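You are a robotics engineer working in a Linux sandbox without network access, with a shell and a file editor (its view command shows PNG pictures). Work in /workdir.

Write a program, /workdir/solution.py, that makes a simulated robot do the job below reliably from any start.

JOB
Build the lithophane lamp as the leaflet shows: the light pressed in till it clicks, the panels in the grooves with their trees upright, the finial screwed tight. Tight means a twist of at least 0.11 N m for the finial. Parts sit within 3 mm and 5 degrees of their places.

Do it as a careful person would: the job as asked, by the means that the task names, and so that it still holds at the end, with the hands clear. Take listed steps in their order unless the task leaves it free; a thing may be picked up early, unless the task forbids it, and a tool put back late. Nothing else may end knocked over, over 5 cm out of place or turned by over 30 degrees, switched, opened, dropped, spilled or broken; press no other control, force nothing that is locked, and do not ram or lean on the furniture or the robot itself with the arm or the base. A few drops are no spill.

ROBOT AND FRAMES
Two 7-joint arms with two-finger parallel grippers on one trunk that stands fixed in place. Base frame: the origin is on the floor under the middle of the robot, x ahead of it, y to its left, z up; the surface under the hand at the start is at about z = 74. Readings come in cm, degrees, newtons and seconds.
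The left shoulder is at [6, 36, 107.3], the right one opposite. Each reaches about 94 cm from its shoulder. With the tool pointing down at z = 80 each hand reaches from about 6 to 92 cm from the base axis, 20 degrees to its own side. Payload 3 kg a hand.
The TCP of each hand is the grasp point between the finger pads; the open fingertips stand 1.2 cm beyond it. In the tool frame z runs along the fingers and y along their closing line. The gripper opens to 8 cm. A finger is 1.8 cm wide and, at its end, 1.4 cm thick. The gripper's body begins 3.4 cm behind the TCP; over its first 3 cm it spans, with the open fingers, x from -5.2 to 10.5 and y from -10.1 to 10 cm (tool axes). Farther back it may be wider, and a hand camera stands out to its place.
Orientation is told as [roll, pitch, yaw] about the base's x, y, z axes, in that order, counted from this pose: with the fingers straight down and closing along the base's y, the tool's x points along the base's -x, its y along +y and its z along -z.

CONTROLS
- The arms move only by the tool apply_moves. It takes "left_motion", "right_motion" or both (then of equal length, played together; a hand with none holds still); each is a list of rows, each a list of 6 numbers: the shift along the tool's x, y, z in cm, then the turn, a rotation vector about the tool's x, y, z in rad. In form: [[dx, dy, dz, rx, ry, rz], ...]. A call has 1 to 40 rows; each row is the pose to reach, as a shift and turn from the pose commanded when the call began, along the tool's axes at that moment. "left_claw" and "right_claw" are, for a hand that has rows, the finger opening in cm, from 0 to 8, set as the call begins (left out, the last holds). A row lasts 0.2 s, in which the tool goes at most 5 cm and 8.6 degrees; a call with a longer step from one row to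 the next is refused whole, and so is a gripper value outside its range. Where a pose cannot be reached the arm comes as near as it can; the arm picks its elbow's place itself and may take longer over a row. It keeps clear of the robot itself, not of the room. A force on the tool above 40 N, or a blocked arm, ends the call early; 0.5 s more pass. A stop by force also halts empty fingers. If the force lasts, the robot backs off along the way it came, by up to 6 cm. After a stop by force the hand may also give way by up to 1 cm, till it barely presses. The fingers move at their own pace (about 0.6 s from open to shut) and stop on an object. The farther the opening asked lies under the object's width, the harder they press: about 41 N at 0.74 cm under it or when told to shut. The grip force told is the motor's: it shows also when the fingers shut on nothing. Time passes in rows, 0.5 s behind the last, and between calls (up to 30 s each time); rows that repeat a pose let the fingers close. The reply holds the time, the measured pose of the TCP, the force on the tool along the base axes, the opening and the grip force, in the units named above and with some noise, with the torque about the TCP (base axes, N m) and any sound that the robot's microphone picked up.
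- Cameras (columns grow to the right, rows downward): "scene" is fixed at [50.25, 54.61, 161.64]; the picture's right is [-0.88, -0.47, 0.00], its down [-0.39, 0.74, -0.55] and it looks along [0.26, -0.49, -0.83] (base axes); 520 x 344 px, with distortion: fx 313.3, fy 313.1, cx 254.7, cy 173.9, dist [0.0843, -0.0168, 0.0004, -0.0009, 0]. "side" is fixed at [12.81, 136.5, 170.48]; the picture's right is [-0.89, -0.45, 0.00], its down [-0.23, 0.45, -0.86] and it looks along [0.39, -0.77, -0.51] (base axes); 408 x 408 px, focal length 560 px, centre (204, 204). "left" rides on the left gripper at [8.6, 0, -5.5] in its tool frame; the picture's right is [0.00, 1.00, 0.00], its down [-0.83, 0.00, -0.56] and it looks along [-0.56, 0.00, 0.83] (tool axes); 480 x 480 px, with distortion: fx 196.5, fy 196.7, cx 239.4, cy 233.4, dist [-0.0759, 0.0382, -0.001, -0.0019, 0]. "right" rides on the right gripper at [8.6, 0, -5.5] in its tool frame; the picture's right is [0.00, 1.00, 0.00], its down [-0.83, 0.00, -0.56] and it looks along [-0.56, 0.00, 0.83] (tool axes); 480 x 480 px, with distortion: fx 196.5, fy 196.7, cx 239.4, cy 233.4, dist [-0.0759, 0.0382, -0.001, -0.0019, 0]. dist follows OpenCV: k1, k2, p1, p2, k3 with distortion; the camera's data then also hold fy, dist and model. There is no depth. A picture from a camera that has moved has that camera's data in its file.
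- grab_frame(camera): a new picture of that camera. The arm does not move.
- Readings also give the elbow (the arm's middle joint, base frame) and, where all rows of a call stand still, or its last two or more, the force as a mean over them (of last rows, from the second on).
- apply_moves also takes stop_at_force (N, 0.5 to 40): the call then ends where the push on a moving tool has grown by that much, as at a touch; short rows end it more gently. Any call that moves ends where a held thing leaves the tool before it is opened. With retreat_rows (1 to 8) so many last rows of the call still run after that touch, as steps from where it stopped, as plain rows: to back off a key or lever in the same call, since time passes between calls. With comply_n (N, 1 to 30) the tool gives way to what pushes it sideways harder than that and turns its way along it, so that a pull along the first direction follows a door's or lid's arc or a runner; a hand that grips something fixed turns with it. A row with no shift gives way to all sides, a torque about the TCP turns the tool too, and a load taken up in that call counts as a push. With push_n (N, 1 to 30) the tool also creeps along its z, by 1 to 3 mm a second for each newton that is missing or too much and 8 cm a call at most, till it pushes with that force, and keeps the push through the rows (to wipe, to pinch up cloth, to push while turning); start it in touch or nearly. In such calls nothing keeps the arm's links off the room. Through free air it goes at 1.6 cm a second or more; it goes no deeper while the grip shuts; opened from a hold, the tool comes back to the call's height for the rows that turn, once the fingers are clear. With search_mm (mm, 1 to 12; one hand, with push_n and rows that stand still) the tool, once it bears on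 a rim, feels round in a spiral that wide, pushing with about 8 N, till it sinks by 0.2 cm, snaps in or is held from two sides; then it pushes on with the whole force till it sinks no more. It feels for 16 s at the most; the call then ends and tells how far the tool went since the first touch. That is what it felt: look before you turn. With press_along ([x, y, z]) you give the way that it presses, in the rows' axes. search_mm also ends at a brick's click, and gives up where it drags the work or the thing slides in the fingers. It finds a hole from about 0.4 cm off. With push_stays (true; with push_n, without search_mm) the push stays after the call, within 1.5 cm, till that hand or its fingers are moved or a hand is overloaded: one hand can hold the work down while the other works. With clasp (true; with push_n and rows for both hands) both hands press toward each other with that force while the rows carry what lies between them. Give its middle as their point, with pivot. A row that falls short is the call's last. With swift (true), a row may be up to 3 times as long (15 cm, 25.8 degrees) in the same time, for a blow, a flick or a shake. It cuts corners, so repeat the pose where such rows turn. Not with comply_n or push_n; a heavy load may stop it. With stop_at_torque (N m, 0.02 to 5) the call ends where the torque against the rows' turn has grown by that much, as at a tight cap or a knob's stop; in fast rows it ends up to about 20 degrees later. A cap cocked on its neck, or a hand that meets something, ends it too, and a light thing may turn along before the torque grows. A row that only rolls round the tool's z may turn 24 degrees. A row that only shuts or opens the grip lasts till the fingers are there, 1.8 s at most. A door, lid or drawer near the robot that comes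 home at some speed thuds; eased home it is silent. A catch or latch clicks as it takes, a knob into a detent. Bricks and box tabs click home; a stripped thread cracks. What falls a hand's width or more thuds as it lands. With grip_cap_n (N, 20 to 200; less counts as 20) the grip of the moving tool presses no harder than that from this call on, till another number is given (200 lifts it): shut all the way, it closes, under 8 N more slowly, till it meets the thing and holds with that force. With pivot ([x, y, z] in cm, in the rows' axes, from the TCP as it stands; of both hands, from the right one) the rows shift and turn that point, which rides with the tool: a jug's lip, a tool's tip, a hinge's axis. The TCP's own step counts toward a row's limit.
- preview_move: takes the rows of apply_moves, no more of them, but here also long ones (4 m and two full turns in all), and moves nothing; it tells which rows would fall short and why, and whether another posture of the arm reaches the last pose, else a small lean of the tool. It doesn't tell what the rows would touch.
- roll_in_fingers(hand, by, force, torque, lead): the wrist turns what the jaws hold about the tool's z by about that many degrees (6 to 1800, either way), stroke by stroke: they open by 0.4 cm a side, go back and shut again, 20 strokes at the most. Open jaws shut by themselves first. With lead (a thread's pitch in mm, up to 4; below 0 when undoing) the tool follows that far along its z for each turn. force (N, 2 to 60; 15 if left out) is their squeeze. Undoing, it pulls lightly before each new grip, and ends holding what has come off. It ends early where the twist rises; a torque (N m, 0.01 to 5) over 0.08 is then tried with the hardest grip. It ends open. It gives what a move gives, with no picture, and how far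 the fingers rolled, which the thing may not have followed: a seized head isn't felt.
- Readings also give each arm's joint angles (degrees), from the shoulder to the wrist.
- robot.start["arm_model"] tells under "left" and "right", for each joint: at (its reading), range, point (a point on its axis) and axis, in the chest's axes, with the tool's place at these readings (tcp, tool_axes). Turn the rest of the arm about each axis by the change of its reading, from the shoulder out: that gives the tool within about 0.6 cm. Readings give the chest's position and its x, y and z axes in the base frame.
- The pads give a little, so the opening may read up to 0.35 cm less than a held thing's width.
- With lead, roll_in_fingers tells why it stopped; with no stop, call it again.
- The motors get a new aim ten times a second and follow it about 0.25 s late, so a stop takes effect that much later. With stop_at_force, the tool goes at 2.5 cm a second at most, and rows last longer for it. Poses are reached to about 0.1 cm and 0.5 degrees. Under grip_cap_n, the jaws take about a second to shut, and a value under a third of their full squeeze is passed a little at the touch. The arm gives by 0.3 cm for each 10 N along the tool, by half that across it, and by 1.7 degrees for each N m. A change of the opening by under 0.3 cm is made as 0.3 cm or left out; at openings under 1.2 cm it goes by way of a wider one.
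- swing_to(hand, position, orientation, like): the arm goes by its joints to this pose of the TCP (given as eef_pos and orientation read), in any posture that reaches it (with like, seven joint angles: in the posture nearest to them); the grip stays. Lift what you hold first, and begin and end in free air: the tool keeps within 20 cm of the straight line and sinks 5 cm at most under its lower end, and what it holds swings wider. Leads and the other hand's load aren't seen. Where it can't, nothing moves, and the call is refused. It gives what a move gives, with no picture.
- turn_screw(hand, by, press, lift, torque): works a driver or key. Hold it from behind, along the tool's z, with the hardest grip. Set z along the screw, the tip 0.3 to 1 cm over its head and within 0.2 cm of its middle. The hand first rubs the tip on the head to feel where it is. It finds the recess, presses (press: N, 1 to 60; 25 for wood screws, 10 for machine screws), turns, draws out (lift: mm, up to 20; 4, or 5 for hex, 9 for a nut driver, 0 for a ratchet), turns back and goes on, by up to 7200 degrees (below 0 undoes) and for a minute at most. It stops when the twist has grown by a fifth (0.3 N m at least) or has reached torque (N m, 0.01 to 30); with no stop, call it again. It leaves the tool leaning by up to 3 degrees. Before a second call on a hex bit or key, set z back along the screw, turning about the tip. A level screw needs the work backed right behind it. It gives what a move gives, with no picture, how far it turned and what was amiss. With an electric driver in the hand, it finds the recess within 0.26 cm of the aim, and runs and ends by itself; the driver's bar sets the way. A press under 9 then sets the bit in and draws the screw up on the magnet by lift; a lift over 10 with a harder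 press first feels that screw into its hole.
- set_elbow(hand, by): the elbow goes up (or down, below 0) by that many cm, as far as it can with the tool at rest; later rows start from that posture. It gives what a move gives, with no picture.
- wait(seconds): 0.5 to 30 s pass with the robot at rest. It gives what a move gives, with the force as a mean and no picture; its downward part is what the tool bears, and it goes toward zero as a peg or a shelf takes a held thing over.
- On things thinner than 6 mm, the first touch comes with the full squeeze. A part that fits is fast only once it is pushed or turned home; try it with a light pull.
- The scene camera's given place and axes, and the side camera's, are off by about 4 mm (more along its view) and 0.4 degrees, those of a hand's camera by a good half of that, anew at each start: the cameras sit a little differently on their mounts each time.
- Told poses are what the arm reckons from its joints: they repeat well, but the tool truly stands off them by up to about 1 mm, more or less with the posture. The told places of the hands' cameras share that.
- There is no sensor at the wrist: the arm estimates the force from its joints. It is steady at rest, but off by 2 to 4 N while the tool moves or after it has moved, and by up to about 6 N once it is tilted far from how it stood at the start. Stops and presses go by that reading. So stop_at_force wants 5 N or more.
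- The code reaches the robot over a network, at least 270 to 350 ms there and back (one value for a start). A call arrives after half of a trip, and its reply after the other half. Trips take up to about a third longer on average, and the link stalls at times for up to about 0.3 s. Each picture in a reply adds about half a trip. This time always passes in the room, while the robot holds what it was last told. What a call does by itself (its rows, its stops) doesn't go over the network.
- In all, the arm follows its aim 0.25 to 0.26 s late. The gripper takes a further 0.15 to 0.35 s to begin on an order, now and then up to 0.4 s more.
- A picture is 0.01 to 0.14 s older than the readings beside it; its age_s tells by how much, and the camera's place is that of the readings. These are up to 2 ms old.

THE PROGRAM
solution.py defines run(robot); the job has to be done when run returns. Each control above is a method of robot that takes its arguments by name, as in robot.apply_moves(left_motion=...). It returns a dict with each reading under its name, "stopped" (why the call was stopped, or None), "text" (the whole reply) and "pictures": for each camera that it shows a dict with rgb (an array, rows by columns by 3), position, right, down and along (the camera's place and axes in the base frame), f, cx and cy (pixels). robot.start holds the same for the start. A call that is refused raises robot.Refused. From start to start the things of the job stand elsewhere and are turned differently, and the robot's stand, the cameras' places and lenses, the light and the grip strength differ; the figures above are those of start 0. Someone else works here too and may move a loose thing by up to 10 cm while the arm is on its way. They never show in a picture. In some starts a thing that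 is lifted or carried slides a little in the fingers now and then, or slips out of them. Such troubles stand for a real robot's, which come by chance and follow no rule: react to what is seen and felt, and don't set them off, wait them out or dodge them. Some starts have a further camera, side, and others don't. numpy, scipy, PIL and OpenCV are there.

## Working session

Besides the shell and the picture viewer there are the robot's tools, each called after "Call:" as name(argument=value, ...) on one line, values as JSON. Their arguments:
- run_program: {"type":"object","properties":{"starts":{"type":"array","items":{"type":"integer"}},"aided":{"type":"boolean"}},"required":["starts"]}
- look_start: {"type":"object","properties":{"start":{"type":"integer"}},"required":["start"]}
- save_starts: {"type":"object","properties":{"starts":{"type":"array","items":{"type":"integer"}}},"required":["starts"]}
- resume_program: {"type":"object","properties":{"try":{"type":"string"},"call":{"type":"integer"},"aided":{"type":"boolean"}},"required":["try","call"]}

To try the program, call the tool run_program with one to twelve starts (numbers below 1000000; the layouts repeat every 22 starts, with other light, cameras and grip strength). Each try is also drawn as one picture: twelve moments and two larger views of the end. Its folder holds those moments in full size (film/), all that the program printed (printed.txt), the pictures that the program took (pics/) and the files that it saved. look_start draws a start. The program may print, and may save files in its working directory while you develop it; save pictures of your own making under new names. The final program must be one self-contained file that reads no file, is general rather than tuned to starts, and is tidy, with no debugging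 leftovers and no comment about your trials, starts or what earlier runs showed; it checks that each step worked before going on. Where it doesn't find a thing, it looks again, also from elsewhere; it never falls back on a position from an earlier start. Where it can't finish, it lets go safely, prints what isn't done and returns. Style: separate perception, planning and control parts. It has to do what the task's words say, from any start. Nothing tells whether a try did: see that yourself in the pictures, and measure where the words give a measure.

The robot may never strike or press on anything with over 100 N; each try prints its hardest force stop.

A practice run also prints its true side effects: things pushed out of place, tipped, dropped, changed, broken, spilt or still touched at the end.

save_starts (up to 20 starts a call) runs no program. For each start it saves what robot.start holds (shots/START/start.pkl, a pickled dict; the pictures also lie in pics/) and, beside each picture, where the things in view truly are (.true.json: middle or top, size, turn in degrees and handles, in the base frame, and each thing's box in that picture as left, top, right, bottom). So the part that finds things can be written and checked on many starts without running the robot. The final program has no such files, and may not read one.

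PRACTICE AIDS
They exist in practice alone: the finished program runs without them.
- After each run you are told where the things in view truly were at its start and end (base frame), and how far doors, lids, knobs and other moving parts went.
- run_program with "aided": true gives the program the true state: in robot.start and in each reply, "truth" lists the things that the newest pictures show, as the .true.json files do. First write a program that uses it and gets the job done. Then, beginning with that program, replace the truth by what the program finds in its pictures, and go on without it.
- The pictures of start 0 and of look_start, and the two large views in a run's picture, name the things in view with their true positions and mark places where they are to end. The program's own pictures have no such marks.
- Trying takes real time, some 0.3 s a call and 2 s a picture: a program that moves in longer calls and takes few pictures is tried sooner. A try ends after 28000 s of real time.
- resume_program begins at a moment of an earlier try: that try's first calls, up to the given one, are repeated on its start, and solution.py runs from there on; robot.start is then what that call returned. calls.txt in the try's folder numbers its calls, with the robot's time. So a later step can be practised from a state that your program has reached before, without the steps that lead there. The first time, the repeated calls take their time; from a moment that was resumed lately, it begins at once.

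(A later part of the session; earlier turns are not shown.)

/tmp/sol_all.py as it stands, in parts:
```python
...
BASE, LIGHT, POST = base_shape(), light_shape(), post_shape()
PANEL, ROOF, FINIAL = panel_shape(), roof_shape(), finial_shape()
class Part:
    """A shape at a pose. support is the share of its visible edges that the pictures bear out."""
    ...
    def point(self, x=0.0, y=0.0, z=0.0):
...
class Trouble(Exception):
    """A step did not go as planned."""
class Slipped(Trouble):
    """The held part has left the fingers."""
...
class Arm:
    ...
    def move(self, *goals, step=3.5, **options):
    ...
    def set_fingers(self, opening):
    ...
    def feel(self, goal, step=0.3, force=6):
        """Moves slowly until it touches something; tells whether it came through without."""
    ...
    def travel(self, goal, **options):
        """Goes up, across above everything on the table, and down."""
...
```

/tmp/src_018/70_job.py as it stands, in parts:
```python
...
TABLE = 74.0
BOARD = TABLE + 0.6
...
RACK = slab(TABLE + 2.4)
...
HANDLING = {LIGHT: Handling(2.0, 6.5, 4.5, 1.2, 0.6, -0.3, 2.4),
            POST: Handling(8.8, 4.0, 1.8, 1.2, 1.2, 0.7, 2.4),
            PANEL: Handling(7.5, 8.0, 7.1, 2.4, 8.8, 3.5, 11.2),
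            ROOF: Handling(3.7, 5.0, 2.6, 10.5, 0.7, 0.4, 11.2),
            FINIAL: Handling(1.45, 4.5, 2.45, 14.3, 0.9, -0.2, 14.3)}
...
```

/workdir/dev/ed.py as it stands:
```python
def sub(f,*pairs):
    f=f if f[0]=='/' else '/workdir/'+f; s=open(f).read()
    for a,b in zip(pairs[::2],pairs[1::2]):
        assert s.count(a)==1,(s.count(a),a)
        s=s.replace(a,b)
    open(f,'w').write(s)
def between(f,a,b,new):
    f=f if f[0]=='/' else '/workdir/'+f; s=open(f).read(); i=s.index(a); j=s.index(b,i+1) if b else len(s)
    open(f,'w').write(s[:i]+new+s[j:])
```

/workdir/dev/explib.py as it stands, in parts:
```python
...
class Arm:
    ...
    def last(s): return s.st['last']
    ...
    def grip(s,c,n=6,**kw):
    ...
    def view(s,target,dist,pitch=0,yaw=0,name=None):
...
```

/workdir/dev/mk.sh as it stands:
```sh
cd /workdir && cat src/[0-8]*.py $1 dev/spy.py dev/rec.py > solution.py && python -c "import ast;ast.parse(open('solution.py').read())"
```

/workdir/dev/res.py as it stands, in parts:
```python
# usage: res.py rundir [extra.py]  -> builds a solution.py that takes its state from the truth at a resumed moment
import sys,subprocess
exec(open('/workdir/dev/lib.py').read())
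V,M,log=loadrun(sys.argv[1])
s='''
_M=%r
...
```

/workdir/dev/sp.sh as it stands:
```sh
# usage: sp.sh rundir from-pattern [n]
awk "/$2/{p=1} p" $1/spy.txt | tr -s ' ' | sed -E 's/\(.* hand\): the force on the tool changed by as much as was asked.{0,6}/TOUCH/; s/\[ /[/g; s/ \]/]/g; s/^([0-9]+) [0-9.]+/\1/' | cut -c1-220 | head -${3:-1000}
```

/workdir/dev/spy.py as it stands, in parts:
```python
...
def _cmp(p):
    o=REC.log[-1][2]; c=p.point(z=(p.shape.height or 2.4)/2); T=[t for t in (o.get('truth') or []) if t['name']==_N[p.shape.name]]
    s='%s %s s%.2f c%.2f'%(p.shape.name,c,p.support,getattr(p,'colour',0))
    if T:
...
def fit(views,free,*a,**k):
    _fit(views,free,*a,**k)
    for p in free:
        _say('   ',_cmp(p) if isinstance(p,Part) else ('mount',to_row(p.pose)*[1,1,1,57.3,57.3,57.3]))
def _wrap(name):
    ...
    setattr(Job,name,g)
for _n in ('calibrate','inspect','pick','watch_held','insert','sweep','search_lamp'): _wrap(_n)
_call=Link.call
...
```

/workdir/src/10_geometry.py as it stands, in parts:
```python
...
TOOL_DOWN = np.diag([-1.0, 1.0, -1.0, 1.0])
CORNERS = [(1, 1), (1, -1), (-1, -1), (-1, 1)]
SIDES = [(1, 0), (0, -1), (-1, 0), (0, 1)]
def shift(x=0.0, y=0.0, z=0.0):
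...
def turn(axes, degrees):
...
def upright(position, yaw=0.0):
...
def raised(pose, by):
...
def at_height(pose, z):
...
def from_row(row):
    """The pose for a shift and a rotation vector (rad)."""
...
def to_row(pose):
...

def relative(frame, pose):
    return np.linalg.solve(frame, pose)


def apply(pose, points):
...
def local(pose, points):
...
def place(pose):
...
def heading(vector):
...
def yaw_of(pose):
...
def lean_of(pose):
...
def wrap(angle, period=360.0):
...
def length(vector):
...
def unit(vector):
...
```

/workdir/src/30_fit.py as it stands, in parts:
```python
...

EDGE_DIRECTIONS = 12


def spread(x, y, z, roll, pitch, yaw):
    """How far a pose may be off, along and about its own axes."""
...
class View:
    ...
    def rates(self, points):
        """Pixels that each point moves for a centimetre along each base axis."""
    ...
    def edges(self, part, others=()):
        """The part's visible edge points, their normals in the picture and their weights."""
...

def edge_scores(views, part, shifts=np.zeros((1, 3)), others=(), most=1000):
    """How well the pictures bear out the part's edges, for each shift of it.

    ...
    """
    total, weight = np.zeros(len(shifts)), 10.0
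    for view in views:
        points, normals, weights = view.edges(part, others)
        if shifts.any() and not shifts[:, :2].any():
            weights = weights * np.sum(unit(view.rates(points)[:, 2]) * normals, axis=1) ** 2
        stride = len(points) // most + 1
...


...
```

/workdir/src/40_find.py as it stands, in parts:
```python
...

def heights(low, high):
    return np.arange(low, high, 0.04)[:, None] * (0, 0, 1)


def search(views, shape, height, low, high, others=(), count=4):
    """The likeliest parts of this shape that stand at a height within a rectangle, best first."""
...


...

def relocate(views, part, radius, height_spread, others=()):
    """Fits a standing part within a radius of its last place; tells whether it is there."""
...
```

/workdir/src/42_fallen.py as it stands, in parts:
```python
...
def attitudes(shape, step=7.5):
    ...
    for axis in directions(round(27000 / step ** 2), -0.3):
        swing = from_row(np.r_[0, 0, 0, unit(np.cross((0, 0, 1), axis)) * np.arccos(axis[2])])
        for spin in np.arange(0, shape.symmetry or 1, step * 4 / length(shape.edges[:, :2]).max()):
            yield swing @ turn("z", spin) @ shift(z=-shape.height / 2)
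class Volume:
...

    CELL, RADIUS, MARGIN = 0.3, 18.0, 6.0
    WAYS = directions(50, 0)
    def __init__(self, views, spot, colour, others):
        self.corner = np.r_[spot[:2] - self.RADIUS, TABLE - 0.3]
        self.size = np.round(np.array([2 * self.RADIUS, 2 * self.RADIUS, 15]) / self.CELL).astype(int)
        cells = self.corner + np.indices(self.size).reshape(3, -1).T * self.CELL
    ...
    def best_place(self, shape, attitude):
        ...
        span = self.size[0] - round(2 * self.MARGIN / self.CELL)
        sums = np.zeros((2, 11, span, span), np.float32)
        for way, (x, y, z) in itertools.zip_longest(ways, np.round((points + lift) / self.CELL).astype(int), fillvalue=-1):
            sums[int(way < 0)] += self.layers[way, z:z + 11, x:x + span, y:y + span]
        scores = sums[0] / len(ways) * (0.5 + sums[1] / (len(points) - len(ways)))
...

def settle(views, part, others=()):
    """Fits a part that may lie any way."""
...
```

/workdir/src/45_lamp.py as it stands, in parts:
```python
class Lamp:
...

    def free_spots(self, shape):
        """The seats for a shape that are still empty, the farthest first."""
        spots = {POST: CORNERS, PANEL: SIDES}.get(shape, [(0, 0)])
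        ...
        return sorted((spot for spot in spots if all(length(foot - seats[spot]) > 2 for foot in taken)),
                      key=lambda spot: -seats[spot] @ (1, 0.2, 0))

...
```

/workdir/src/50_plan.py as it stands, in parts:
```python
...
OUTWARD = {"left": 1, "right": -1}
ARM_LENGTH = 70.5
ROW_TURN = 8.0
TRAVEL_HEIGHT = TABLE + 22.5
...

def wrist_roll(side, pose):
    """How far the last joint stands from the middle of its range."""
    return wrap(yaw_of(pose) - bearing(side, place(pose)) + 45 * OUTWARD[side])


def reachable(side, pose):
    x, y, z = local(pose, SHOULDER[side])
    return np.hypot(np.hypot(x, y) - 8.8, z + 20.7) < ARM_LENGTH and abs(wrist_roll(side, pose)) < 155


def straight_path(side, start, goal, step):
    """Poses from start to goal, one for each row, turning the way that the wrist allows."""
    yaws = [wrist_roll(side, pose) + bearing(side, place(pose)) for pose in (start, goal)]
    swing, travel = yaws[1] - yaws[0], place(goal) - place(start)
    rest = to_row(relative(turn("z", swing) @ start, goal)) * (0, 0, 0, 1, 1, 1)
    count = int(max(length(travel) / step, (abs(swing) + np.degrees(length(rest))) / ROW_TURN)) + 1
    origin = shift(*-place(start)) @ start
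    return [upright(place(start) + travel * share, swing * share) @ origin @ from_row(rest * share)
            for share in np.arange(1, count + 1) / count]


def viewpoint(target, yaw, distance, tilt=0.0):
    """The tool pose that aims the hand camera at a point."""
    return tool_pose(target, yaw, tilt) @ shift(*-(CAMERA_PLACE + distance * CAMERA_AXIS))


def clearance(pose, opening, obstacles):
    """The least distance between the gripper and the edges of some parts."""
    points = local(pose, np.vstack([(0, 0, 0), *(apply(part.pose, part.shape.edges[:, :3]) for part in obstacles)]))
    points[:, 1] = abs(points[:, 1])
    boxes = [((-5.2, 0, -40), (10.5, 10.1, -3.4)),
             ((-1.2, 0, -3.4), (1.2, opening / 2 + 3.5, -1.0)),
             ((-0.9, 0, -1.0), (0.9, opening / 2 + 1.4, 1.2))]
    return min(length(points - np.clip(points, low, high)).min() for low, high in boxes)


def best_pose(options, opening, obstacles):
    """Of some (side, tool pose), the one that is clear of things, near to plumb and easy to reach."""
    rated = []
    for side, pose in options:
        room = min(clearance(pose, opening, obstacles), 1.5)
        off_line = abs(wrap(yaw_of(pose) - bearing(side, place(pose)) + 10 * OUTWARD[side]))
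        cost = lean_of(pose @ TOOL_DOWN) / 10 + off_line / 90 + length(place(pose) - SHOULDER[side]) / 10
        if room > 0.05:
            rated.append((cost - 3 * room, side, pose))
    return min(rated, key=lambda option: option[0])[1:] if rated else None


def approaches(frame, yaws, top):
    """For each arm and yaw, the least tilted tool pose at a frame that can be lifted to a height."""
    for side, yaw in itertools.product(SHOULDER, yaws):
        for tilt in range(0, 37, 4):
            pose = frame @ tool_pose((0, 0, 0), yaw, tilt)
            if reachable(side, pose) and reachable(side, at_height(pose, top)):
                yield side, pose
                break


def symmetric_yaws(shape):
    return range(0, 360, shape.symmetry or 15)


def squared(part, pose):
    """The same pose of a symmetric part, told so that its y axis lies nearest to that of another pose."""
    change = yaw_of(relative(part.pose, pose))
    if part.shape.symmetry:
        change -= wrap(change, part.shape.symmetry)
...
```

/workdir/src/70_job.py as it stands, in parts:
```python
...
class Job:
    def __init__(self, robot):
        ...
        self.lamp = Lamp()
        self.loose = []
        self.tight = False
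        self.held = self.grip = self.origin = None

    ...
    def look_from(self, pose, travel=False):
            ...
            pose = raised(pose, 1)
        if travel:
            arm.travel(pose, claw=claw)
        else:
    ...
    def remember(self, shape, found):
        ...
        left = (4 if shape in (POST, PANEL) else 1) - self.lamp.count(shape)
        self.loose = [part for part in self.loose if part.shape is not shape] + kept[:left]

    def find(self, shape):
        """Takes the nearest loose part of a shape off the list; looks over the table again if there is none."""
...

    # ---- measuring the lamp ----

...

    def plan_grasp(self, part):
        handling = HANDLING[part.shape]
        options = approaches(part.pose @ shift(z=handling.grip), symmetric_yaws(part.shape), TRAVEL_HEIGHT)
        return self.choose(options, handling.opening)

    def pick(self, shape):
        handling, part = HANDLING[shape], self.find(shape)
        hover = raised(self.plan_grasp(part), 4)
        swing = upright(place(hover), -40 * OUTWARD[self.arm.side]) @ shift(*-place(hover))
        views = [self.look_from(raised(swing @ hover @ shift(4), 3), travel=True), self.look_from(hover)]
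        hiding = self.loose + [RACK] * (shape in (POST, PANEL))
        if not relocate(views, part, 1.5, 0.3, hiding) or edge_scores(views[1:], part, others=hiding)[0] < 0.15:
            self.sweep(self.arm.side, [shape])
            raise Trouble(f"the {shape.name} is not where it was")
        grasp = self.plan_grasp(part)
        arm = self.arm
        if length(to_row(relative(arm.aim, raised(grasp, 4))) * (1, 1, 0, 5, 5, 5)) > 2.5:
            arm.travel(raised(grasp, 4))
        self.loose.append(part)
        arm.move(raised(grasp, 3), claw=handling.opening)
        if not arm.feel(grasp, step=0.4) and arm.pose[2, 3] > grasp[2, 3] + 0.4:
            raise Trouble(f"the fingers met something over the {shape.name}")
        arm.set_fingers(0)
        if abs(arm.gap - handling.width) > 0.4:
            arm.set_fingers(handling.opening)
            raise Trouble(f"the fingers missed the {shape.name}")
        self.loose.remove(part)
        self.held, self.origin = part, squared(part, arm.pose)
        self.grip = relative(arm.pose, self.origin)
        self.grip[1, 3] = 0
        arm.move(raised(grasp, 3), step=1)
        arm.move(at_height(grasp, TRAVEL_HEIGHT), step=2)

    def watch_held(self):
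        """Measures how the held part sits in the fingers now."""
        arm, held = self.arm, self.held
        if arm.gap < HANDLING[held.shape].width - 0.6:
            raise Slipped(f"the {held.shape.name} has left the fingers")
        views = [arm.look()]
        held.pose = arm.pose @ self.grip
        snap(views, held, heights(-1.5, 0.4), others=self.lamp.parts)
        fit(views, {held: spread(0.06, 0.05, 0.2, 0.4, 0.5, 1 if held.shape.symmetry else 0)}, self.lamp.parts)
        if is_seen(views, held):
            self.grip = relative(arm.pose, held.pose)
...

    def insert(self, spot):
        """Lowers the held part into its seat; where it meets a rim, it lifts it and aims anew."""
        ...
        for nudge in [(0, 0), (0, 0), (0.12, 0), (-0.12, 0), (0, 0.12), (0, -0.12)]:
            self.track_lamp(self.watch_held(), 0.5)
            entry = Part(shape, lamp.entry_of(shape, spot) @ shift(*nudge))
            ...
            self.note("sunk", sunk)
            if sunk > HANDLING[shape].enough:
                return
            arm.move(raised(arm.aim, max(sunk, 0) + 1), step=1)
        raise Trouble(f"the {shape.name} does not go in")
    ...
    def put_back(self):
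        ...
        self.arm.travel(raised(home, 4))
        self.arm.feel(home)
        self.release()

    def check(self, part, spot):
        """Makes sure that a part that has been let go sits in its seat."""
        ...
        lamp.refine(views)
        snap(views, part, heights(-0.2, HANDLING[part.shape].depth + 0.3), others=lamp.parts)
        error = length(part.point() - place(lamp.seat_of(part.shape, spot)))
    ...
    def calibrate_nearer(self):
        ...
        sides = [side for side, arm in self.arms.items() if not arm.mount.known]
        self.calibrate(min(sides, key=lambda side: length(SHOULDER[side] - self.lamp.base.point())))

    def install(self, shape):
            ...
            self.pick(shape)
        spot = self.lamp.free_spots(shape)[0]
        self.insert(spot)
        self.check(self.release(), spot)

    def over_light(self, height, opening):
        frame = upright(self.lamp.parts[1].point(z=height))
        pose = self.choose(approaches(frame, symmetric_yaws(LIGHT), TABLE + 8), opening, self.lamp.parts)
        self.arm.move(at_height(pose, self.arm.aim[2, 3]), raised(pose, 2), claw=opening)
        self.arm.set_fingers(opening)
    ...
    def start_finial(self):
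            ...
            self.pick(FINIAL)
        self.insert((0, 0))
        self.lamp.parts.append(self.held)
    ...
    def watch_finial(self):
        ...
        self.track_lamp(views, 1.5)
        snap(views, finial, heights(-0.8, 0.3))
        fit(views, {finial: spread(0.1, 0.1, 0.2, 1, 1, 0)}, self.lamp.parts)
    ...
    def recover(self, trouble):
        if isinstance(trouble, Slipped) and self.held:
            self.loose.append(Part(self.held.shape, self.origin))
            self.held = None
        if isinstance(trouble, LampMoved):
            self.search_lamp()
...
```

```bash
cd /workdir && cat > /tmp/e6.py <<'E'
exec(open('/workdir/dev/ed.py').read())
between('src/30_fit.py','def edge_scores(','    total, weight = np.zeros','''def edge_scores(views, part, shifts=NO_SHIFT, others=(), most=1000, way=None):
    """How well the pictures bear out the part's edges, for each shift of it.

    With a way, only the edges that cross it count.
    """
''')
sub('src/30_fit.py','''        if shifts.any() and not shifts[:, :2].any():
            weights = weights * np.sum(unit(view.rates(points)[:, 2]) * normals, axis=1) ** 2''','''        if way is not None:
            weights = weights * np.sum(unit(way @ view.rates(points)) * normals, axis=1) ** 2''',
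'shifts=np.zeros((1, 3))','shifts=NO_SHIFT','EDGE_DIRECTIONS = 12\n','EDGE_DIRECTIONS = 12\nNO_SHIFT = np.zeros((1, 3))\n')
between('src/40_find.py','def heights(','def search(','')
sub('src/40_find.py','def relocate(','''def slide(views, part, low, high, others=()):
    """Moves a part along its axis, by low to high, to where its edges are borne out best."""
    way = part.pose[:3, 2]
    shifts = np.arange(low, high, 0.04)[:, None] * way
    part.pose = shift(*shifts[edge_scores(views, part, shifts, others, way=way).argmax()]) @ part.pose


def relocate(''')
F='src/42_fallen.py'
between(F,'def settle(',None,'''def settle(views, part, others, shakes):
    """Fits a part that may lie any way, shaking it out of poor fits; tells whether it is there."""
    middle = shift(z=part.shape.height / 2)
    play = spread(0.25, 0.25, 0.25, 4, 4, 16 if part.shape is POST else 4 if part.shape.symmetry else 0)
    shaker = np.random.default_rng(0)
    part.support = -1
    for shake in range(shakes + 1):
        trial = Part(part.shape, part.pose @ middle @ from_row(shaker.normal(0, play) * bool(shake)) @ np.linalg.inv(middle))
        fit(views, {trial: 1.5 * play}, others, 4)
        slide(views, trial, -1.5, 1.5, others)
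        fit(views, {trial: play}, others)
        if trial.support > part.support:
            part.pose, part.support = trial.pose, trial.support
    return is_seen(views, part)


def search_fallen(views, shape, spot, others):
    """The parts of this shape that stand, lean or lie near the spot where one fell, best first."""
    volume = Volume(views, spot, shape.colour, others)
    candidates = sorted((volume.best_place(shape, attitude) for attitude in attitudes(shape)), key=lambda c: -c[0])
    tried, found = [], []
    for _, pose in candidates[:2000]:
        part = Part(shape, pose)
        ends = apply(pose, [(0, 0, 0), (0, 0, shape.height)])
        if len(tried) < 12 and all(length(ends - other).max() > 1.2 for other in tried) and looks_right(views, part):
            tried.append(ends)
            if shape is POST and lean_of(pose) > 75 and length(ends[1] - spot) < length(ends[0] - spot):
                part.pose = pose @ shift(z=shape.height) @ turn("x", 180)  # a post topples away from its foot
            if settle(views, part, others, 2):
                found.append(part)
    return sorted(found, key=lambda part: -part.support)


''')
sub(F,'CELL, RADIUS, MARGIN = 0.3, 18.0, 6.0','CELL, RADIUS, MARGIN, LEVELS = 0.3, 18.0, 6.0, 13','2 * self.RADIUS, 15]','2 * self.RADIUS, 15.5]','(2, 11, span','(2, self.LEVELS, span','z:z + 11','z:z + self.LEVELS',
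'''        swing = from_row(np.r_[0, 0, 0, unit(np.cross((0, 0, 1), axis)) * np.arccos(axis[2])])
''','''        swing = from_row(np.r_[0, 0, 0, swing_to(axis)])
''')
sub('src/10_geometry.py','def relative(','''def swing_to(axis):
    """The least rotation vector that turns z into an axis."""
    return unit(np.cross((0, 0, 1), axis)) * np.arctan2(length(axis[:2]), axis[2])


def relative(''')
P='src/50_plan.py'
between(P,'def wrist_roll(','def viewpoint(','''def wrist_roll(side, pose):
    """About how far the last joint stands from the middle of its range."""
    return wrap(heading(local(pose, SHOULDER[side] + ELBOW_RISE)) + 45 * OUTWARD[side])


def reachable(side, pose):
    x, y, z = local(pose, SHOULDER[side])
    outward = pose[:2, 2] @ unit((place(pose) - SHOULDER[side])[:2])
    return np.hypot(np.hypot(x, y) - 8.8, z + 20.7) < ARM_LENGTH and abs(wrist_roll(side, pose)) < 155 and outward < 0.68


def straight_path(side, start, goal, step):
    """Poses from start to goal, one for each row, turning the way that the wrist allows."""
    change = relative(start, goal)
    rolls = wrist_roll(side, start), wrist_roll(side, goal)

    def poses(count):
        for share in np.arange(1, count + 1) / count:
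            pose = start @ from_row(share * np.r_[place(change), swing_to(change[:3, 2])])
            yield pose @ turn("z", wrist_roll(side, pose) - np.interp(share, (0, 1), rolls))

    fastest = 10 * max(length(to_row(relative(*pair))[3:]) for pair in itertools.pairwise([start, *poses(10)]))
    return list(poses(int(max(length(place(change)) / step, np.degrees(fastest) / ROW_TURN)) + 1))


''')
sub(P,'ARM_LENGTH = 70.5\n','ELBOW_RISE = np.array([0.0, 0.0, 25.0])\nARM_LENGTH = 70.5\n')
between(P,'def clearance(','def symmetric_yaws(','''def clearance(pose, opening, obstacles):
    """The least distance from the gripper to the edges of some parts, and from its body to the boards."""
    points = local(pose, np.vstack([(0, 0, 0), *(apply(part.pose, part.shape.edges[:, :3]) for part in obstacles)]))
    points[:, 1] = abs(points[:, 1])
    boxes = [((-5.2, -10.1, -40), (10.5, 10.1, -3.4)),
             ((-1.2, 0, -3.4), (1.2, opening / 2 + 3.5, -1.0)),
             ((-0.9, 0, -1.0), (0.9, opening / 2 + 1.4, 1.2))]
    lowest = apply(pose, list(itertools.product(*zip(*boxes[0]))))[:, 2].min()
    return min(lowest - BOARD, *(length(points - np.clip(points, low, high)).min() for low, high in boxes))


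def best_pose(options, opening, obstacles):
    """Of some (side, tool pose), the one that is clear of things, near to plumb and easy to reach."""
    rated = []
    for side, pose in options:
        room = min(clearance(pose, opening, obstacles), 1.5)
        off_line = abs(wrist_roll(side, pose) - 35 * OUTWARD[side])
        cost = lean_of(pose @ TOOL_DOWN) / 10 + off_line / 90 + length(place(pose) - SHOULDER[side]) / 10
        if room > 0.05:
            rated.append((cost - 3 * room, side, pose))
    return min(rated, key=lambda option: option[0])[1:] if rated else None


def approaches(frame, yaws, top):
    """For each arm and yaw, the tool pose at a frame that is nearest to plumb and can be lifted to a height.

    The camera never comes far under the frame's own horizon, so that a lying part can be stood up.
    """
    for side, yaw in itertools.product(SHOULDER, yaws):
        poses = [frame @ tool_pose((0, 0, 0), yaw, tilt) for tilt in range(-84, 37, 4)]
        for pose in sorted(poses, key=lambda pose: pose[2, 2]):
            if pose[2, 2] < -0.6 and reachable(side, pose) and reachable(side, at_height(pose, top)):
                yield side, pose
                break


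def way_out(part, grasp):
    """The direction in which a part is lifted, and against which the fingers come to it."""
    if lean_of(part.pose) < 45:
        return part.pose[:3, 2]
    return unit((0, 0, 1) - grasp[2, 1] * grasp[:3, 1])


''')
J='src/70_job.py'
sub(J,'        self.loose = []\n','        self.loose, self.lost = [], []\n',
'snap(views, held, heights(-1.5, 0.4), others=self.lamp.parts)','slide(views, held, -1.5, 0.4, self.lamp.parts)',
'snap(views, finial, heights(-0.8, 0.3))','slide(views, finial, -0.8, 0.3)',
'snap(views, part, heights(-0.2, HANDLING[part.shape].depth + 0.3), others=lamp.parts)','slide(views, part, -0.2, HANDLING[part.shape].depth + 0.3, lamp.parts)',
'        if travel:\n','        if travel or lean_of(arm.aim @ TOOL_DOWN) > 25:\n',
'+ kept[:left]','+ sorted(kept[:left], key=lambda part: part.point()[0])',
'''        fit(views, {held: spread(0.06, 0.05, 0.2, 0.4, 0.5, 1 if held.shape.symmetry else 0)}, self.lamp.parts)
''','''        doubt = 2.5 if lean_of(self.origin) > 3 else 1
        fit(views, {held: spread(0.06 * doubt, 0.05, 0.2, 0.4, 0.5 * doubt, bool(held.shape.symmetry))}, self.lamp.parts)
''')
between(J,'    def find(self, shape):','    # ---- measuring','''    def look_for(self, lost):
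        """Looks all round the place where a part was last."""
        shape, spot = lost.shape, np.r_[lost.point()[:2], BOARD]
        self.use(nearer_side(spot))
        self.searches += 1
        ahead = bearing(self.arm.side, spot) + (0, 20, -20)[self.searches % 3]
        views = [self.look_from(viewpoint(spot + (0, 0, 2), ahead + yaw, 25, tilt), travel=True)
                 for yaw, tilt in ((-45, 0), (-15, 10), (15, -8), (45, 0))]
        if shape in (POST, PANEL):
            found = search_fallen(views, shape, spot, self.things)
        else:
            found = [part for height in (BOARD, TABLE)
                     for part in search(views, shape, height, spot - 13, spot + 13, self.things)]
        if found:
            self.loose.insert(0, max(found, key=lambda part: part.support))
            self.lost.remove(lost)
            self.note("found", self.loose[0])

    def find(self, shape):
        """Takes a loose part of a shape off the list; looks for lost ones first, and everywhere if there is none."""
        for lost in [part for part in self.lost if part.shape is shape]:
            self.look_for(lost)
        sides = sorted(self.arms, key=lambda side: side != self.arm.side)
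        for x, side in itertools.product((80, 66), sides):
            if not any(part.shape is shape for part in self.loose):
                self.sweep(side, [shape], x)
        for part in self.loose:
            if part.shape is shape:
                self.loose.remove(part)
                return part
        raise Trouble(f"no {shape.name} is to be seen")

''')
sub(J,'        self.tight = False\n','        self.searches, self.tight = 0, False\n',
'self.calibrate(min(sides, key=lambda side: length(SHOULDER[side] - self.lamp.base.point())))','self.calibrate(nearer_side(self.lamp.base.point(), sides))')
sub(P,'def wrist_roll(','''def nearer_side(position, sides=SHOULDER):
    return min(sides, key=lambda side: length(position - SHOULDER[side]))


def wrist_roll(''')
between(J,'    def plan_grasp(','    def watch_held(','''    def plan_grasp(self, part):
        handling = HANDLING[part.shape]
        options = approaches(part.pose @ shift(z=handling.grip), symmetric_yaws(part.shape), TRAVEL_HEIGHT)
        return self.choose(options, handling.opening, [part])

    def measure(self, part):
        """Looks at a loose part from close by, last from just above where it is to be gripped."""
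        hover = raised(self.plan_grasp(part), 4)
        swing = upright(place(hover), -40 * OUTWARD[self.arm.side]) @ shift(*-place(hover))
        views = [self.look_from(raised(swing @ hover @ shift(4), 3), travel=True), self.look_from(hover)]
        hiding = [other for other in self.things if other is not part]
        standing = Part(part.shape, upright(part.point(z=part.shape.height), yaw_of(part.pose)) @ shift(z=-part.shape.height))
        if lean_of(part.pose) < 5 and relocate(views, standing, 1.5, 0.3, hiding + [RACK] * (part.shape in (POST, PANEL))):
            part.pose, part.support = standing.pose, standing.support
        if standing.support < 0.2:
            settle(views, part, hiding, 8)
        self.note("measure", part)
        if not is_seen(views, part) or edge_scores(views[1:], part, others=hiding)[0] < 0.14:
            self.loose.remove(part)
            self.lost.append(part)
            raise Trouble(f"the {part.shape.name} is not where it was")

    def pick(self, shape):
        handling, part = HANDLING[shape], self.find(shape)
        self.loose.append(part)
        self.measure(part)
        grasp = self.plan_grasp(part)
        arm, above = self.arm, shift(*3 * way_out(part, grasp)) @ grasp
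        if length(to_row(relative(arm.aim, raised(above, 1))) * (1, 1, 0, 5, 5, 5)) > 2.5:
            arm.travel(raised(above, 1))
        arm.move(above, claw=handling.opening)
        if not arm.feel(grasp, step=0.4) and arm.pose[2, 3] > grasp[2, 3] + 1.3 - 0.9 * part.pose[2, 2] ** 2:
            raise Trouble(f"the fingers met something over the {shape.name}")
        arm.set_fingers(0)
        if abs(arm.gap - handling.width) > 0.4:
            arm.set_fingers(handling.opening)
            raise Trouble(f"the fingers missed the {shape.name}")
        self.loose.remove(part)
        self.held, self.origin = part, squared(part, arm.pose)
        self.grip = relative(arm.pose, self.origin)
        self.grip[1, 3] = 0
        arm.move(above, step=1)
        arm.move(at_height(above, TRAVEL_HEIGHT), step=2)

''')
between(J,'    def insert(self, spot):','            self.track_lamp(self.watch_held(), 0.5)','''    def plan_insertion(self):
        """The first free seat that the held part can be put into as it is gripped, and its pose on entering."""
        lamp, side, shape = self.lamp, self.arm.side, self.held.shape
        for spot in lamp.free_spots(shape, SHOULDER[side]):
            ways = [self.carrying(lamp.entry_of(shape, spot) @ turn("z", yaw)) for yaw in symmetric_yaws(shape)]
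            choice = best_pose([(side, raised(pose, -self.sink(pose))) for pose in ways if reachable(side, pose)],
                               0, self.loose if shape in (LIGHT, FINIAL) else self.things)
            if choice:
                return spot, at_height(choice[1], ways[0][2, 3]) @ self.grip
        self.put_back()
        raise Trouble(f"the {shape.name} cannot be put in as it is gripped")

    def insert(self):
        """Lowers the held part into a seat and tells which; where it meets a rim, it lifts it and aims anew."""
        arm, lamp, shape = self.arm, self.lamp, self.held.shape
        spot, facing = self.plan_insertion()
        arm.travel(self.carrying(raised(facing, 2.2)))
        for nudge in [(0, 0), (0, 0), *(0.12 * np.array(SIDES)), *(0.2 * np.array(CORNERS))]:
''')
sub(J,'''            if sunk > HANDLING[shape].enough:
                return
''','''            if sunk > HANDLING[shape].enough:
                return spot
''','''        spot = self.lamp.free_spots(shape)[0]
        self.insert(spot)
''','''        spot = self.insert()
''','self.insert((0, 0))','self.insert()',
'''        self.arm.feel(home)
        self.release()
''','''        self.arm.feel(home)
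        self.held.pose = self.origin
        self.loose.append(self.release())
''','            self.loose.append(part)\n            raise Trouble(f"the {part.shape.name} does not sit','            self.loose.insert(0, part)\n            raise Trouble(f"the {part.shape.name} does not sit',
'''            self.loose.append(Part(self.held.shape, self.origin))
            self.held = None
''','''            part = self.release()
            part.pose = self.arm.pose @ self.grip
            if self.lamp.covers(part.point()):
                self.check(part, self.lamp.free_spots(part.shape, part.point())[-1])
            else:
                self.lost.append(part)
''')
sub('src/45_lamp.py','def free_spots(self, shape):','def free_spots(self, shape, point):','still empty, the farthest first','still empty, those farthest from a point first, above all sideways',
'-seats[spot] @ (1, 0.2, 0))','-length((seats[spot] - point) * (1, 1.5, 0)))')
sub('dev/spy.py',"'search_lamp')","'search_lamp','look_for')","s='%s %s s%.2f c%.2f'%(p.shape.name,c,p.support,getattr(p,'colour',0))","s='%s %s s%.2f'%(p.shape.name,c,p.support)",
"    for p in free:\n","    import sys\n    if sys._getframe(1).f_code.co_name in('settle','refine'): return\n    for p in free:\n")
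E
python /tmp/e6.py && cat > /tmp/p1.py <<'E'
exec(open('/workdir/dev/lib.py').read())
rng=np.random.default_rng(0)
for side in SHOULDER:
  for k in range(3):
    p=tool_pose((rng.uniform(50,85),rng.uniform(-20,30),90),rng.uniform(-180,180),rng.choice([0,20]))
    print(round(wrist_roll(side,p)),round(wrap(yaw_of(p)-bearing(side,place(p))+45*OUTWARD[side])),end=' | ')
w=0
for k in range(400):
    side=rng.choice(['left','right'])
    a,b=[tool_pose((rng.uniform(45,85),rng.uniform(-30,30),rng.uniform(80,100)),rng.uniform(-180,180),rng.choice([0,0,20,36,-84,-40])) for _ in 'ab']
    if reachable(side,a) and reachable(side,b):
        P=[a]+straight_path(side,a,b,3.5); assert np.allclose(P[-1],b,atol=1e-6)
        w=max(w,max(np.degrees(length(to_row(relative(x,y))[3:])) for x,y in zip(P,P[1:])))
print(w, reachable('right',tool_pose((56,0,84),-90,-84)),reachable('right',tool_pose((52,0,84),-90,-84)),wrist_roll('right',tool_pose((56,0,84),-90,-84)))
E
python /tmp/p1.py; python dev/res.py runs/019_start5
```

```text
-88 -88 | 92 92 | -136 -136 | 99 94 | 66 66 | 114 111 | 8.531475715156294 True True -93.47679120224231
```

```bash
cd /workdir && sed -i 's/ROW_TURN = 8.0/ROW_TURN = 7.5/' src/50_plan.py && python dev/res.py runs/019_start5
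```

```text
(no output)
```

Call:
resume_program(try="019_start5", call=282, aided=true)

```text
start 5: the program ran to its end; ended at 716 s after 32 calls; force stops 0; side effects: none; picture: runs/023_start5/film.png
truly, at the start (base frame, cm): lamp base middle [78.0, 6.9, 75.2], turned -93.0 degrees; grooved post middle [76.5, -19.6, 79.6], turned -83.0 degrees; picture panel middle [72.8, -9.4, 78.6], turned -83.0 degrees; grooved post middle [84.9, -18.5, 79.6], turned -83.0 degrees; picture panel middle [77.2, -8.9, 78.6], turned -83.0 degrees; grooved post middle [77.5, -27.5, 79.6], turned -83.0 degrees; picture panel middle [81.5, -8.3, 78.6], turned -83.0 degrees; grooved post middle [85.9, -26.4, 79.6], turned -83.0 degrees; picture panel middle [85.9, -7.8, 78.6], turned -83.0 degrees; lamp roof middle [75.8, 41.6, 76.9], turned -76.0 degrees; puck light middle [83.8, 28.1, 75.6], turned -76.0 degrees; finial middle [75.0, 26.0, 76.1], turned -76.0 degrees; lamp roof board middle [77.2, 35.8, 74.3], turned -76.0 degrees; lamp panel board middle [80.4, -17.0, 75.2], turned -83.0 degrees; orange t-shirt middle [81.1, -47.2, 77.6], its own corners (two of the hem, then the upper outer ends) [[81.5, -55.1, 74.5], [80.7, -47.9, 74.5], [90.9, -42.3, 74.5], [73.4, -52.7, 74.5]], the middle of its top edge [83.3, -38.8, 74.9], 21% lying open; laundry bin middle [82.0, -47.5, 78.2], turned 0.0 degrees
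truly, at the end (base frame, cm): lamp base middle [56.0, 4.0, 75.2], turned -90.0 degrees; grooved post middle [52.0, 8.5, 80.3], turned 0.0 degrees; picture panel middle [56.3, 8.3, 80.4], turned 177.0 degrees; grooved post middle [85.7, -17.3, 79.7], turned -80.0 degrees; picture panel middle [52.0, 4.0, 80.4], turned -91.0 degrees; grooved post middle [60.0, 0.0, 80.2], turned -90.0 degrees; picture panel middle [64.9, 3.8, 75.4], turned -90.0 degrees; grooved post middle [51.9, 0.0, 80.2], turned 1.0 degrees; picture panel middle [85.8, -7.7, 78.6], turned -83.0 degrees; lamp roof middle [75.8, 41.6, 76.9], turned -76.0 degrees; puck light middle [56.0, 4.0, 76.2], turned -106.0 degrees; finial middle [75.0, 26.0, 76.1], turned -76.0 degrees; lamp roof board middle [77.2, 35.8, 74.3], turned -76.0 degrees; orange t-shirt middle [81.1, -47.2, 77.6], its own corners (two of the hem, then the upper outer ends) [[81.5, -55.1, 74.5], [80.7, -47.9, 74.5], [90.9, -42.3, 74.5], [73.4, -52.7, 74.5]], the middle of its top edge [83.3, -38.8, 74.9], 21% lying open; lamp panel board middle [80.3, -16.9, 75.2], turned -83.0 degrees; laundry bin middle [82.0, -47.5, 78.2], turned 0.0 degrees
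put the posts in: no hand can get there
put the posts in: no hand can get there
put the posts in: no hand can get there
put the posts in: no hand can get there
put the posts in: no hand can get there
put the posts in: no hand can get there
Not done: put the posts in; put the panels in; put the roof on; start the finial on its stud; screw the finial tight
```

```bash
cd /workdir && python dev/summ.py runs/023*; sh dev/sp.sh runs/023_start5 "" 22
```

```text
023_start5 sunk 1.1 | chk .08 | twist | click | rolls 0 | touch 0 reach 1 thud 1
      9 634.1 ## trouble put the posts in no hand can get there
      31 708.4 ## trouble put the posts in no hand can get there
      31 708.4 ## trouble put the posts in no hand can get there
      31 708.4 ## trouble put the posts in no hand can get there
      31 708.4 ## trouble put the posts in no hand can get there
      31 708.4 ## trouble put the posts in no hand can get there
      true: post4 30.91/10/20 panel4 26.92/7/108 roof1 38.38/14/0 light1 0.00/0/0 finial1 27.12/0/0
1 pick post
1 look_for
2 ! [80.57, -16.22, 95.83] [-0.9, 1.1, 0.2] thud 
6 ! [82.83, -19.8, 96.46] [-0.8, 0.2, -2.1] REACH
9 ## found post [85.79 -17.2 79.8] s0.25 err [-0.01 0.1 0.1] yaw -3.2 lean 19.9/20
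9 ## trouble put the posts in no hand can get there
9 pick post
14 post [77.49 -27.37 79.64] s0.34 err [-0.01 0.03 0.04] yaw 0.3 lean 0.1/0
14 ## measure post [77.49 -27.37 79.64] s0.34 err [-0.01 0.03 0.04] yaw 0.3 lean 0.1/0
19 insert
20 watch_held
21 post [59.99 -0.02 83.66] s0.37 err [-0.01 0.08 0.06] yaw 0.2 lean 0.3/0
21 lamp [55.92 4.03 75.23] s0.22 err [0.02 0.03 0.03] yaw 0.2 lean 0.5/0
22 ## aim post [59.94 0.01 81.47] s0.00 err [0.04 0.11 -0.43] yaw 0.2 lean 0.5/0
23 watch_held
24 post [59.95 0.02 80.32] s0.38 err [0.05 0.02 0.12] yaw -0.0 lean 0.4/1
24 lamp [55.91 4.06 75.26] s0.18 err [-0.09 0.06 0.06] yaw 0.1 lean 0.6/0
24 ## sunk 1.149
25 inspect
31 lamp [56. 4.04 75.25] s0.20 err [-0. 0.04 0.05] yaw 0.3 lean 0.7/0
31 ## check post [60.05 0. 80.22] s0.27 err [0.05 0. 0.02] yaw 0.0 lean 0.2/0 0.079
31 pick post
```

```bash
cd /workdir && cat > /tmp/e7.py <<'E'
exec(open('/workdir/dev/ed.py').read())
P='src/50_plan.py'; J='src/70_job.py'
between(P,'def approaches(','def way_out(','''def approaches(frames, top):
    """For each arm and frame, the tool pose there that is nearest to plumb and can be lifted to a height.

    The camera never comes far under the frame's own horizon, so that a lying part can be stood up.
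    """
    for side, frame in itertools.product(SHOULDER, frames):
        poses = [frame @ tool_pose((0, 0, 0), tilt=tilt) for tilt in range(-84, 53, 4)]
        for pose in sorted(poses, key=lambda pose: pose[2, 2]):
            if pose[2, 2] < -0.6 and reachable(side, pose) and reachable(side, at_height(pose, top)):
                yield side, pose
                break


def grip_frames(part):
    """A part's poses with y along each line that the fingers can close on; they push a leaning post up along it."""
    frames = [part.pose @ turn("z", yaw) for yaw in symmetric_yaws(part.shape)]
    if part.shape is POST and lean_of(part.pose) < 30:
        return [frame @ turn("x", -heading(frame[2, 2:0:-1])) for frame in frames]
    return frames


''')
between(P,'def way_out(','def symmetric_yaws(','''def way_out(frame):
    """The direction in which a part is lifted, and against which the fingers come to it."""
    return frame[:3, 2] if lean_of(frame) < 45 else unit((0, 0, 1) - frame[2, 1] * frame[:3, 1])


''')
sub(J,'approaches(part.pose @ shift(z=handling.grip), symmetric_yaws(part.shape), TRAVEL_HEIGHT)','approaches([frame @ shift(z=handling.grip) for frame in grip_frames(part)], TRAVEL_HEIGHT)',
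'''        frame = upright(self.lamp.parts[1].point(z=height))
        pose = self.choose(approaches(frame, symmetric_yaws(LIGHT), TABLE + 8), opening, self.lamp.parts)
''','''        frames = [upright(self.lamp.parts[1].point(z=height), yaw) for yaw in symmetric_yaws(LIGHT)]
        pose = self.choose(approaches(frames, TABLE + 8), opening, self.lamp.parts)
''',
'''        arm, above = self.arm, shift(*3 * way_out(part, grasp)) @ grasp
''','''        origin = max(grip_frames(part), key=lambda frame: frame[:3, 1] @ grasp[:3, 1])
        around = shift(*part.point(z=handling.grip) - place(grasp)) @ grasp
        arm, lift = self.arm, shift(*3 * way_out(origin))
        above = lift @ around
''','''        if not arm.feel(grasp, step=0.4) and arm.pose[2, 3] > grasp[2, 3] + 1.3 - 0.9 * part.pose[2, 2] ** 2:
            raise Trouble(f"the fingers met something over the {shape.name}")
''','''        if not arm.feel(around, step=0.4) and arm.pose[2, 3] > around[2, 3] + (0.4 if lean_of(origin) < 45 else 1.5):
            raise Trouble(f"the fingers met something over the {shape.name}")
        if length(place(around) - place(grasp)) > 0.2:
            arm.feel(grasp, step=0.2)
''','part, squared(part, arm.pose)','part, origin',
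'''        arm.move(above, step=1)
        arm.move(at_height(above, TRAVEL_HEIGHT), step=2)''','''        arm.move(lift @ grasp, step=1)
        arm.move(at_height(lift @ grasp, TRAVEL_HEIGHT), step=2)''')
E
python /tmp/e7.py; cat > dev/drop2.py <<'E'

_pick=Job.pick; _done=set()
def _p(self,shape):
    _pick(self,shape)
    key=(shape.name,self.lamp.count(shape))
    if shape in (POST,PANEL) and key not in _done:
        _done.add(key); rng=np.random.default_rng(int(self.link.readings['time_s']*10))
        self.arm.move(self.carrying(self.origin@shift(*rng.normal(0,.35,2),rng.uniform(2.5,5))@turn('xy',rng.normal(0,2,2))))
        self.arm.set_fingers(HANDLING[shape].opening)
        raise Slipped('test drop')
Job.pick=_p
E
python dev/res.py runs/018_start14 dev/drop2.py
```

```text
(no output)
```

Call:
resume_program(try="018_start14", call=98, aided=true)

```text
start 14: the program ran to its end; ended at 533 s after 109 calls; force stops 0; side effects: none; picture: runs/024_start14/film.png
truly, at the start (base frame, cm): lamp base middle [79.5, 13.0, 75.2], turned -89.0 degrees; grooved post middle [73.6, -18.7, 79.6], turned -100.0 degrees; picture panel middle [73.1, -7.9, 78.6], turned -100.0 degrees; grooved post middle [81.8, -20.1, 79.6], turned -100.0 degrees; picture panel middle [77.4, -8.7, 78.6], turned -100.0 degrees; grooved post middle [72.1, -26.5, 79.6], turned -100.0 degrees; picture panel middle [81.7, -9.5, 78.6], turned -100.0 degrees; grooved post middle [80.4, -28.0, 79.6], turned -100.0 degrees; picture panel middle [86.0, -10.2, 78.6], turned -100.0 degrees; lamp roof middle [83.0, 43.4, 76.9], turned -90.0 degrees; puck light middle [87.5, 28.4, 75.6], turned -90.0 degrees; finial middle [78.5, 28.4, 76.1], turned -90.0 degrees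; lamp panel board middle [78.0, -17.4, 75.2], turned -100.0 degrees; lamp roof board middle [83.0, 37.4, 74.3], turned -90.0 degrees; orange t-shirt middle [81.1, -47.2, 77.6], its own corners (two of the hem, then the upper outer ends) [[81.6, -55.1, 74.5], [80.7, -47.9, 74.5], [90.9, -42.2, 74.5], [73.4, -52.6, 74.5]], the middle of its top edge [83.4, -38.8, 74.9], 21% lying open
truly, at the end (base frame, cm): lamp base middle [56.0, 4.0, 75.2], turned -90.0 degrees; grooved post middle [60.0, 8.0, 80.2], turned 0.0 degrees; picture panel middle [73.1, -7.9, 78.6], turned -100.0 degrees; grooved post middle [83.6, -26.8, 75.5], turned -143.0 degrees; picture panel middle [77.4, -8.7, 78.6], turned -100.0 degrees; grooved post middle [51.9, 8.0, 80.2], turned 0.0 degrees; picture panel middle [81.7, -9.5, 78.6], turned -100.0 degrees; grooved post middle [76.0, -32.1, 75.8], turned -57.0 degrees; picture panel middle [86.0, -10.2, 78.6], turned -100.0 degrees; lamp roof middle [83.0, 43.4, 76.9], turned -90.0 degrees; puck light middle [56.0, 4.0, 76.2], turned -105.0 degrees; finial middle [78.5, 28.4, 76.1], turned -90.0 degrees; lamp panel board middle [78.0, -17.4, 75.2], turned -100.0 degrees; orange t-shirt middle [81.1, -47.2, 77.6], its own corners (two of the hem, then the upper outer ends) [[81.6, -55.1, 74.5], [80.7, -47.9, 74.5], [90.9, -42.2, 74.5], [73.4, -52.7, 74.5]], the middle of its top edge [83.4, -38.8, 74.9], 21% lying open; lamp roof board middle [83.0, 37.4, 74.3], turned -90.0 degrees; laundry bin middle [82.0, -47.5, 78.2], turned 0.0 degrees
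put the posts in: test drop
put the posts in: test drop
put the posts in: no hand can get there
put the posts in: test drop
put the posts in: no hand can get there
put the posts in: no hand can get there
put the posts in: no hand can get there
put the posts in: no hand can get there
Not done: put the posts in; put the panels in; put the roof on; start the finial on its stud; screw the finial tight
```

```bash
cd /workdir; sh dev/sp.sh runs/024_start14 "" 1000 | grep "found\|measure\|trouble\|sunk\|REACH" | cut -c1-130 | head -70
```

```text
6 ## measure post [73.69 -18.65 79.62] s0.29 err [0.09 0.05 0.02] yaw -0.5 lean 0.0/0
13 ## trouble put the posts in test drop
22 ## found post [73.68 -18.66 79.68] s0.21 err [0.18 0.04 0.08] yaw -0.5 lean 0.4/0
27 ## measure post [73.65 -18.66 79.64] s0.30 err [0.15 0.04 0.04] yaw -0.8 lean 0.0/0
37 ## sunk 1.157
49 ## measure post [81.93 -20.14 79.61] s0.33 err [0.13 -0.04 0.01] yaw -0.8 lean 0.0/0
56 ## trouble put the posts in test drop
65 ## found post [83.72 -26.82 75.59] s0.20 err [0.12 -0.02 0.09] yaw 3.5 lean 89.9/90
65 ## trouble put the posts in no hand can get there
70 ## measure post [72.3 -26.51 79.6] s0.29 err [0.2 -0.01 0.] yaw -0.3 lean 0.1/0
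80 ## sunk 1.154
92 ## measure post [80.54 -28. 79.61] s0.31 err [0.14 -0. 0.01] yaw -0.8 lean 0.0/0
99 ## trouble put the posts in test drop
108 ## found post [84.51 -26.46 74.44] s0.28 err [0.91 0.34 -1.06] yaw 31.0 lean 106.2/90
108 ## trouble put the posts in no hand can get there
108 ## trouble put the posts in no hand can get there
108 ## trouble put the posts in no hand can get there
108 ## trouble put the posts in no hand can get there
```

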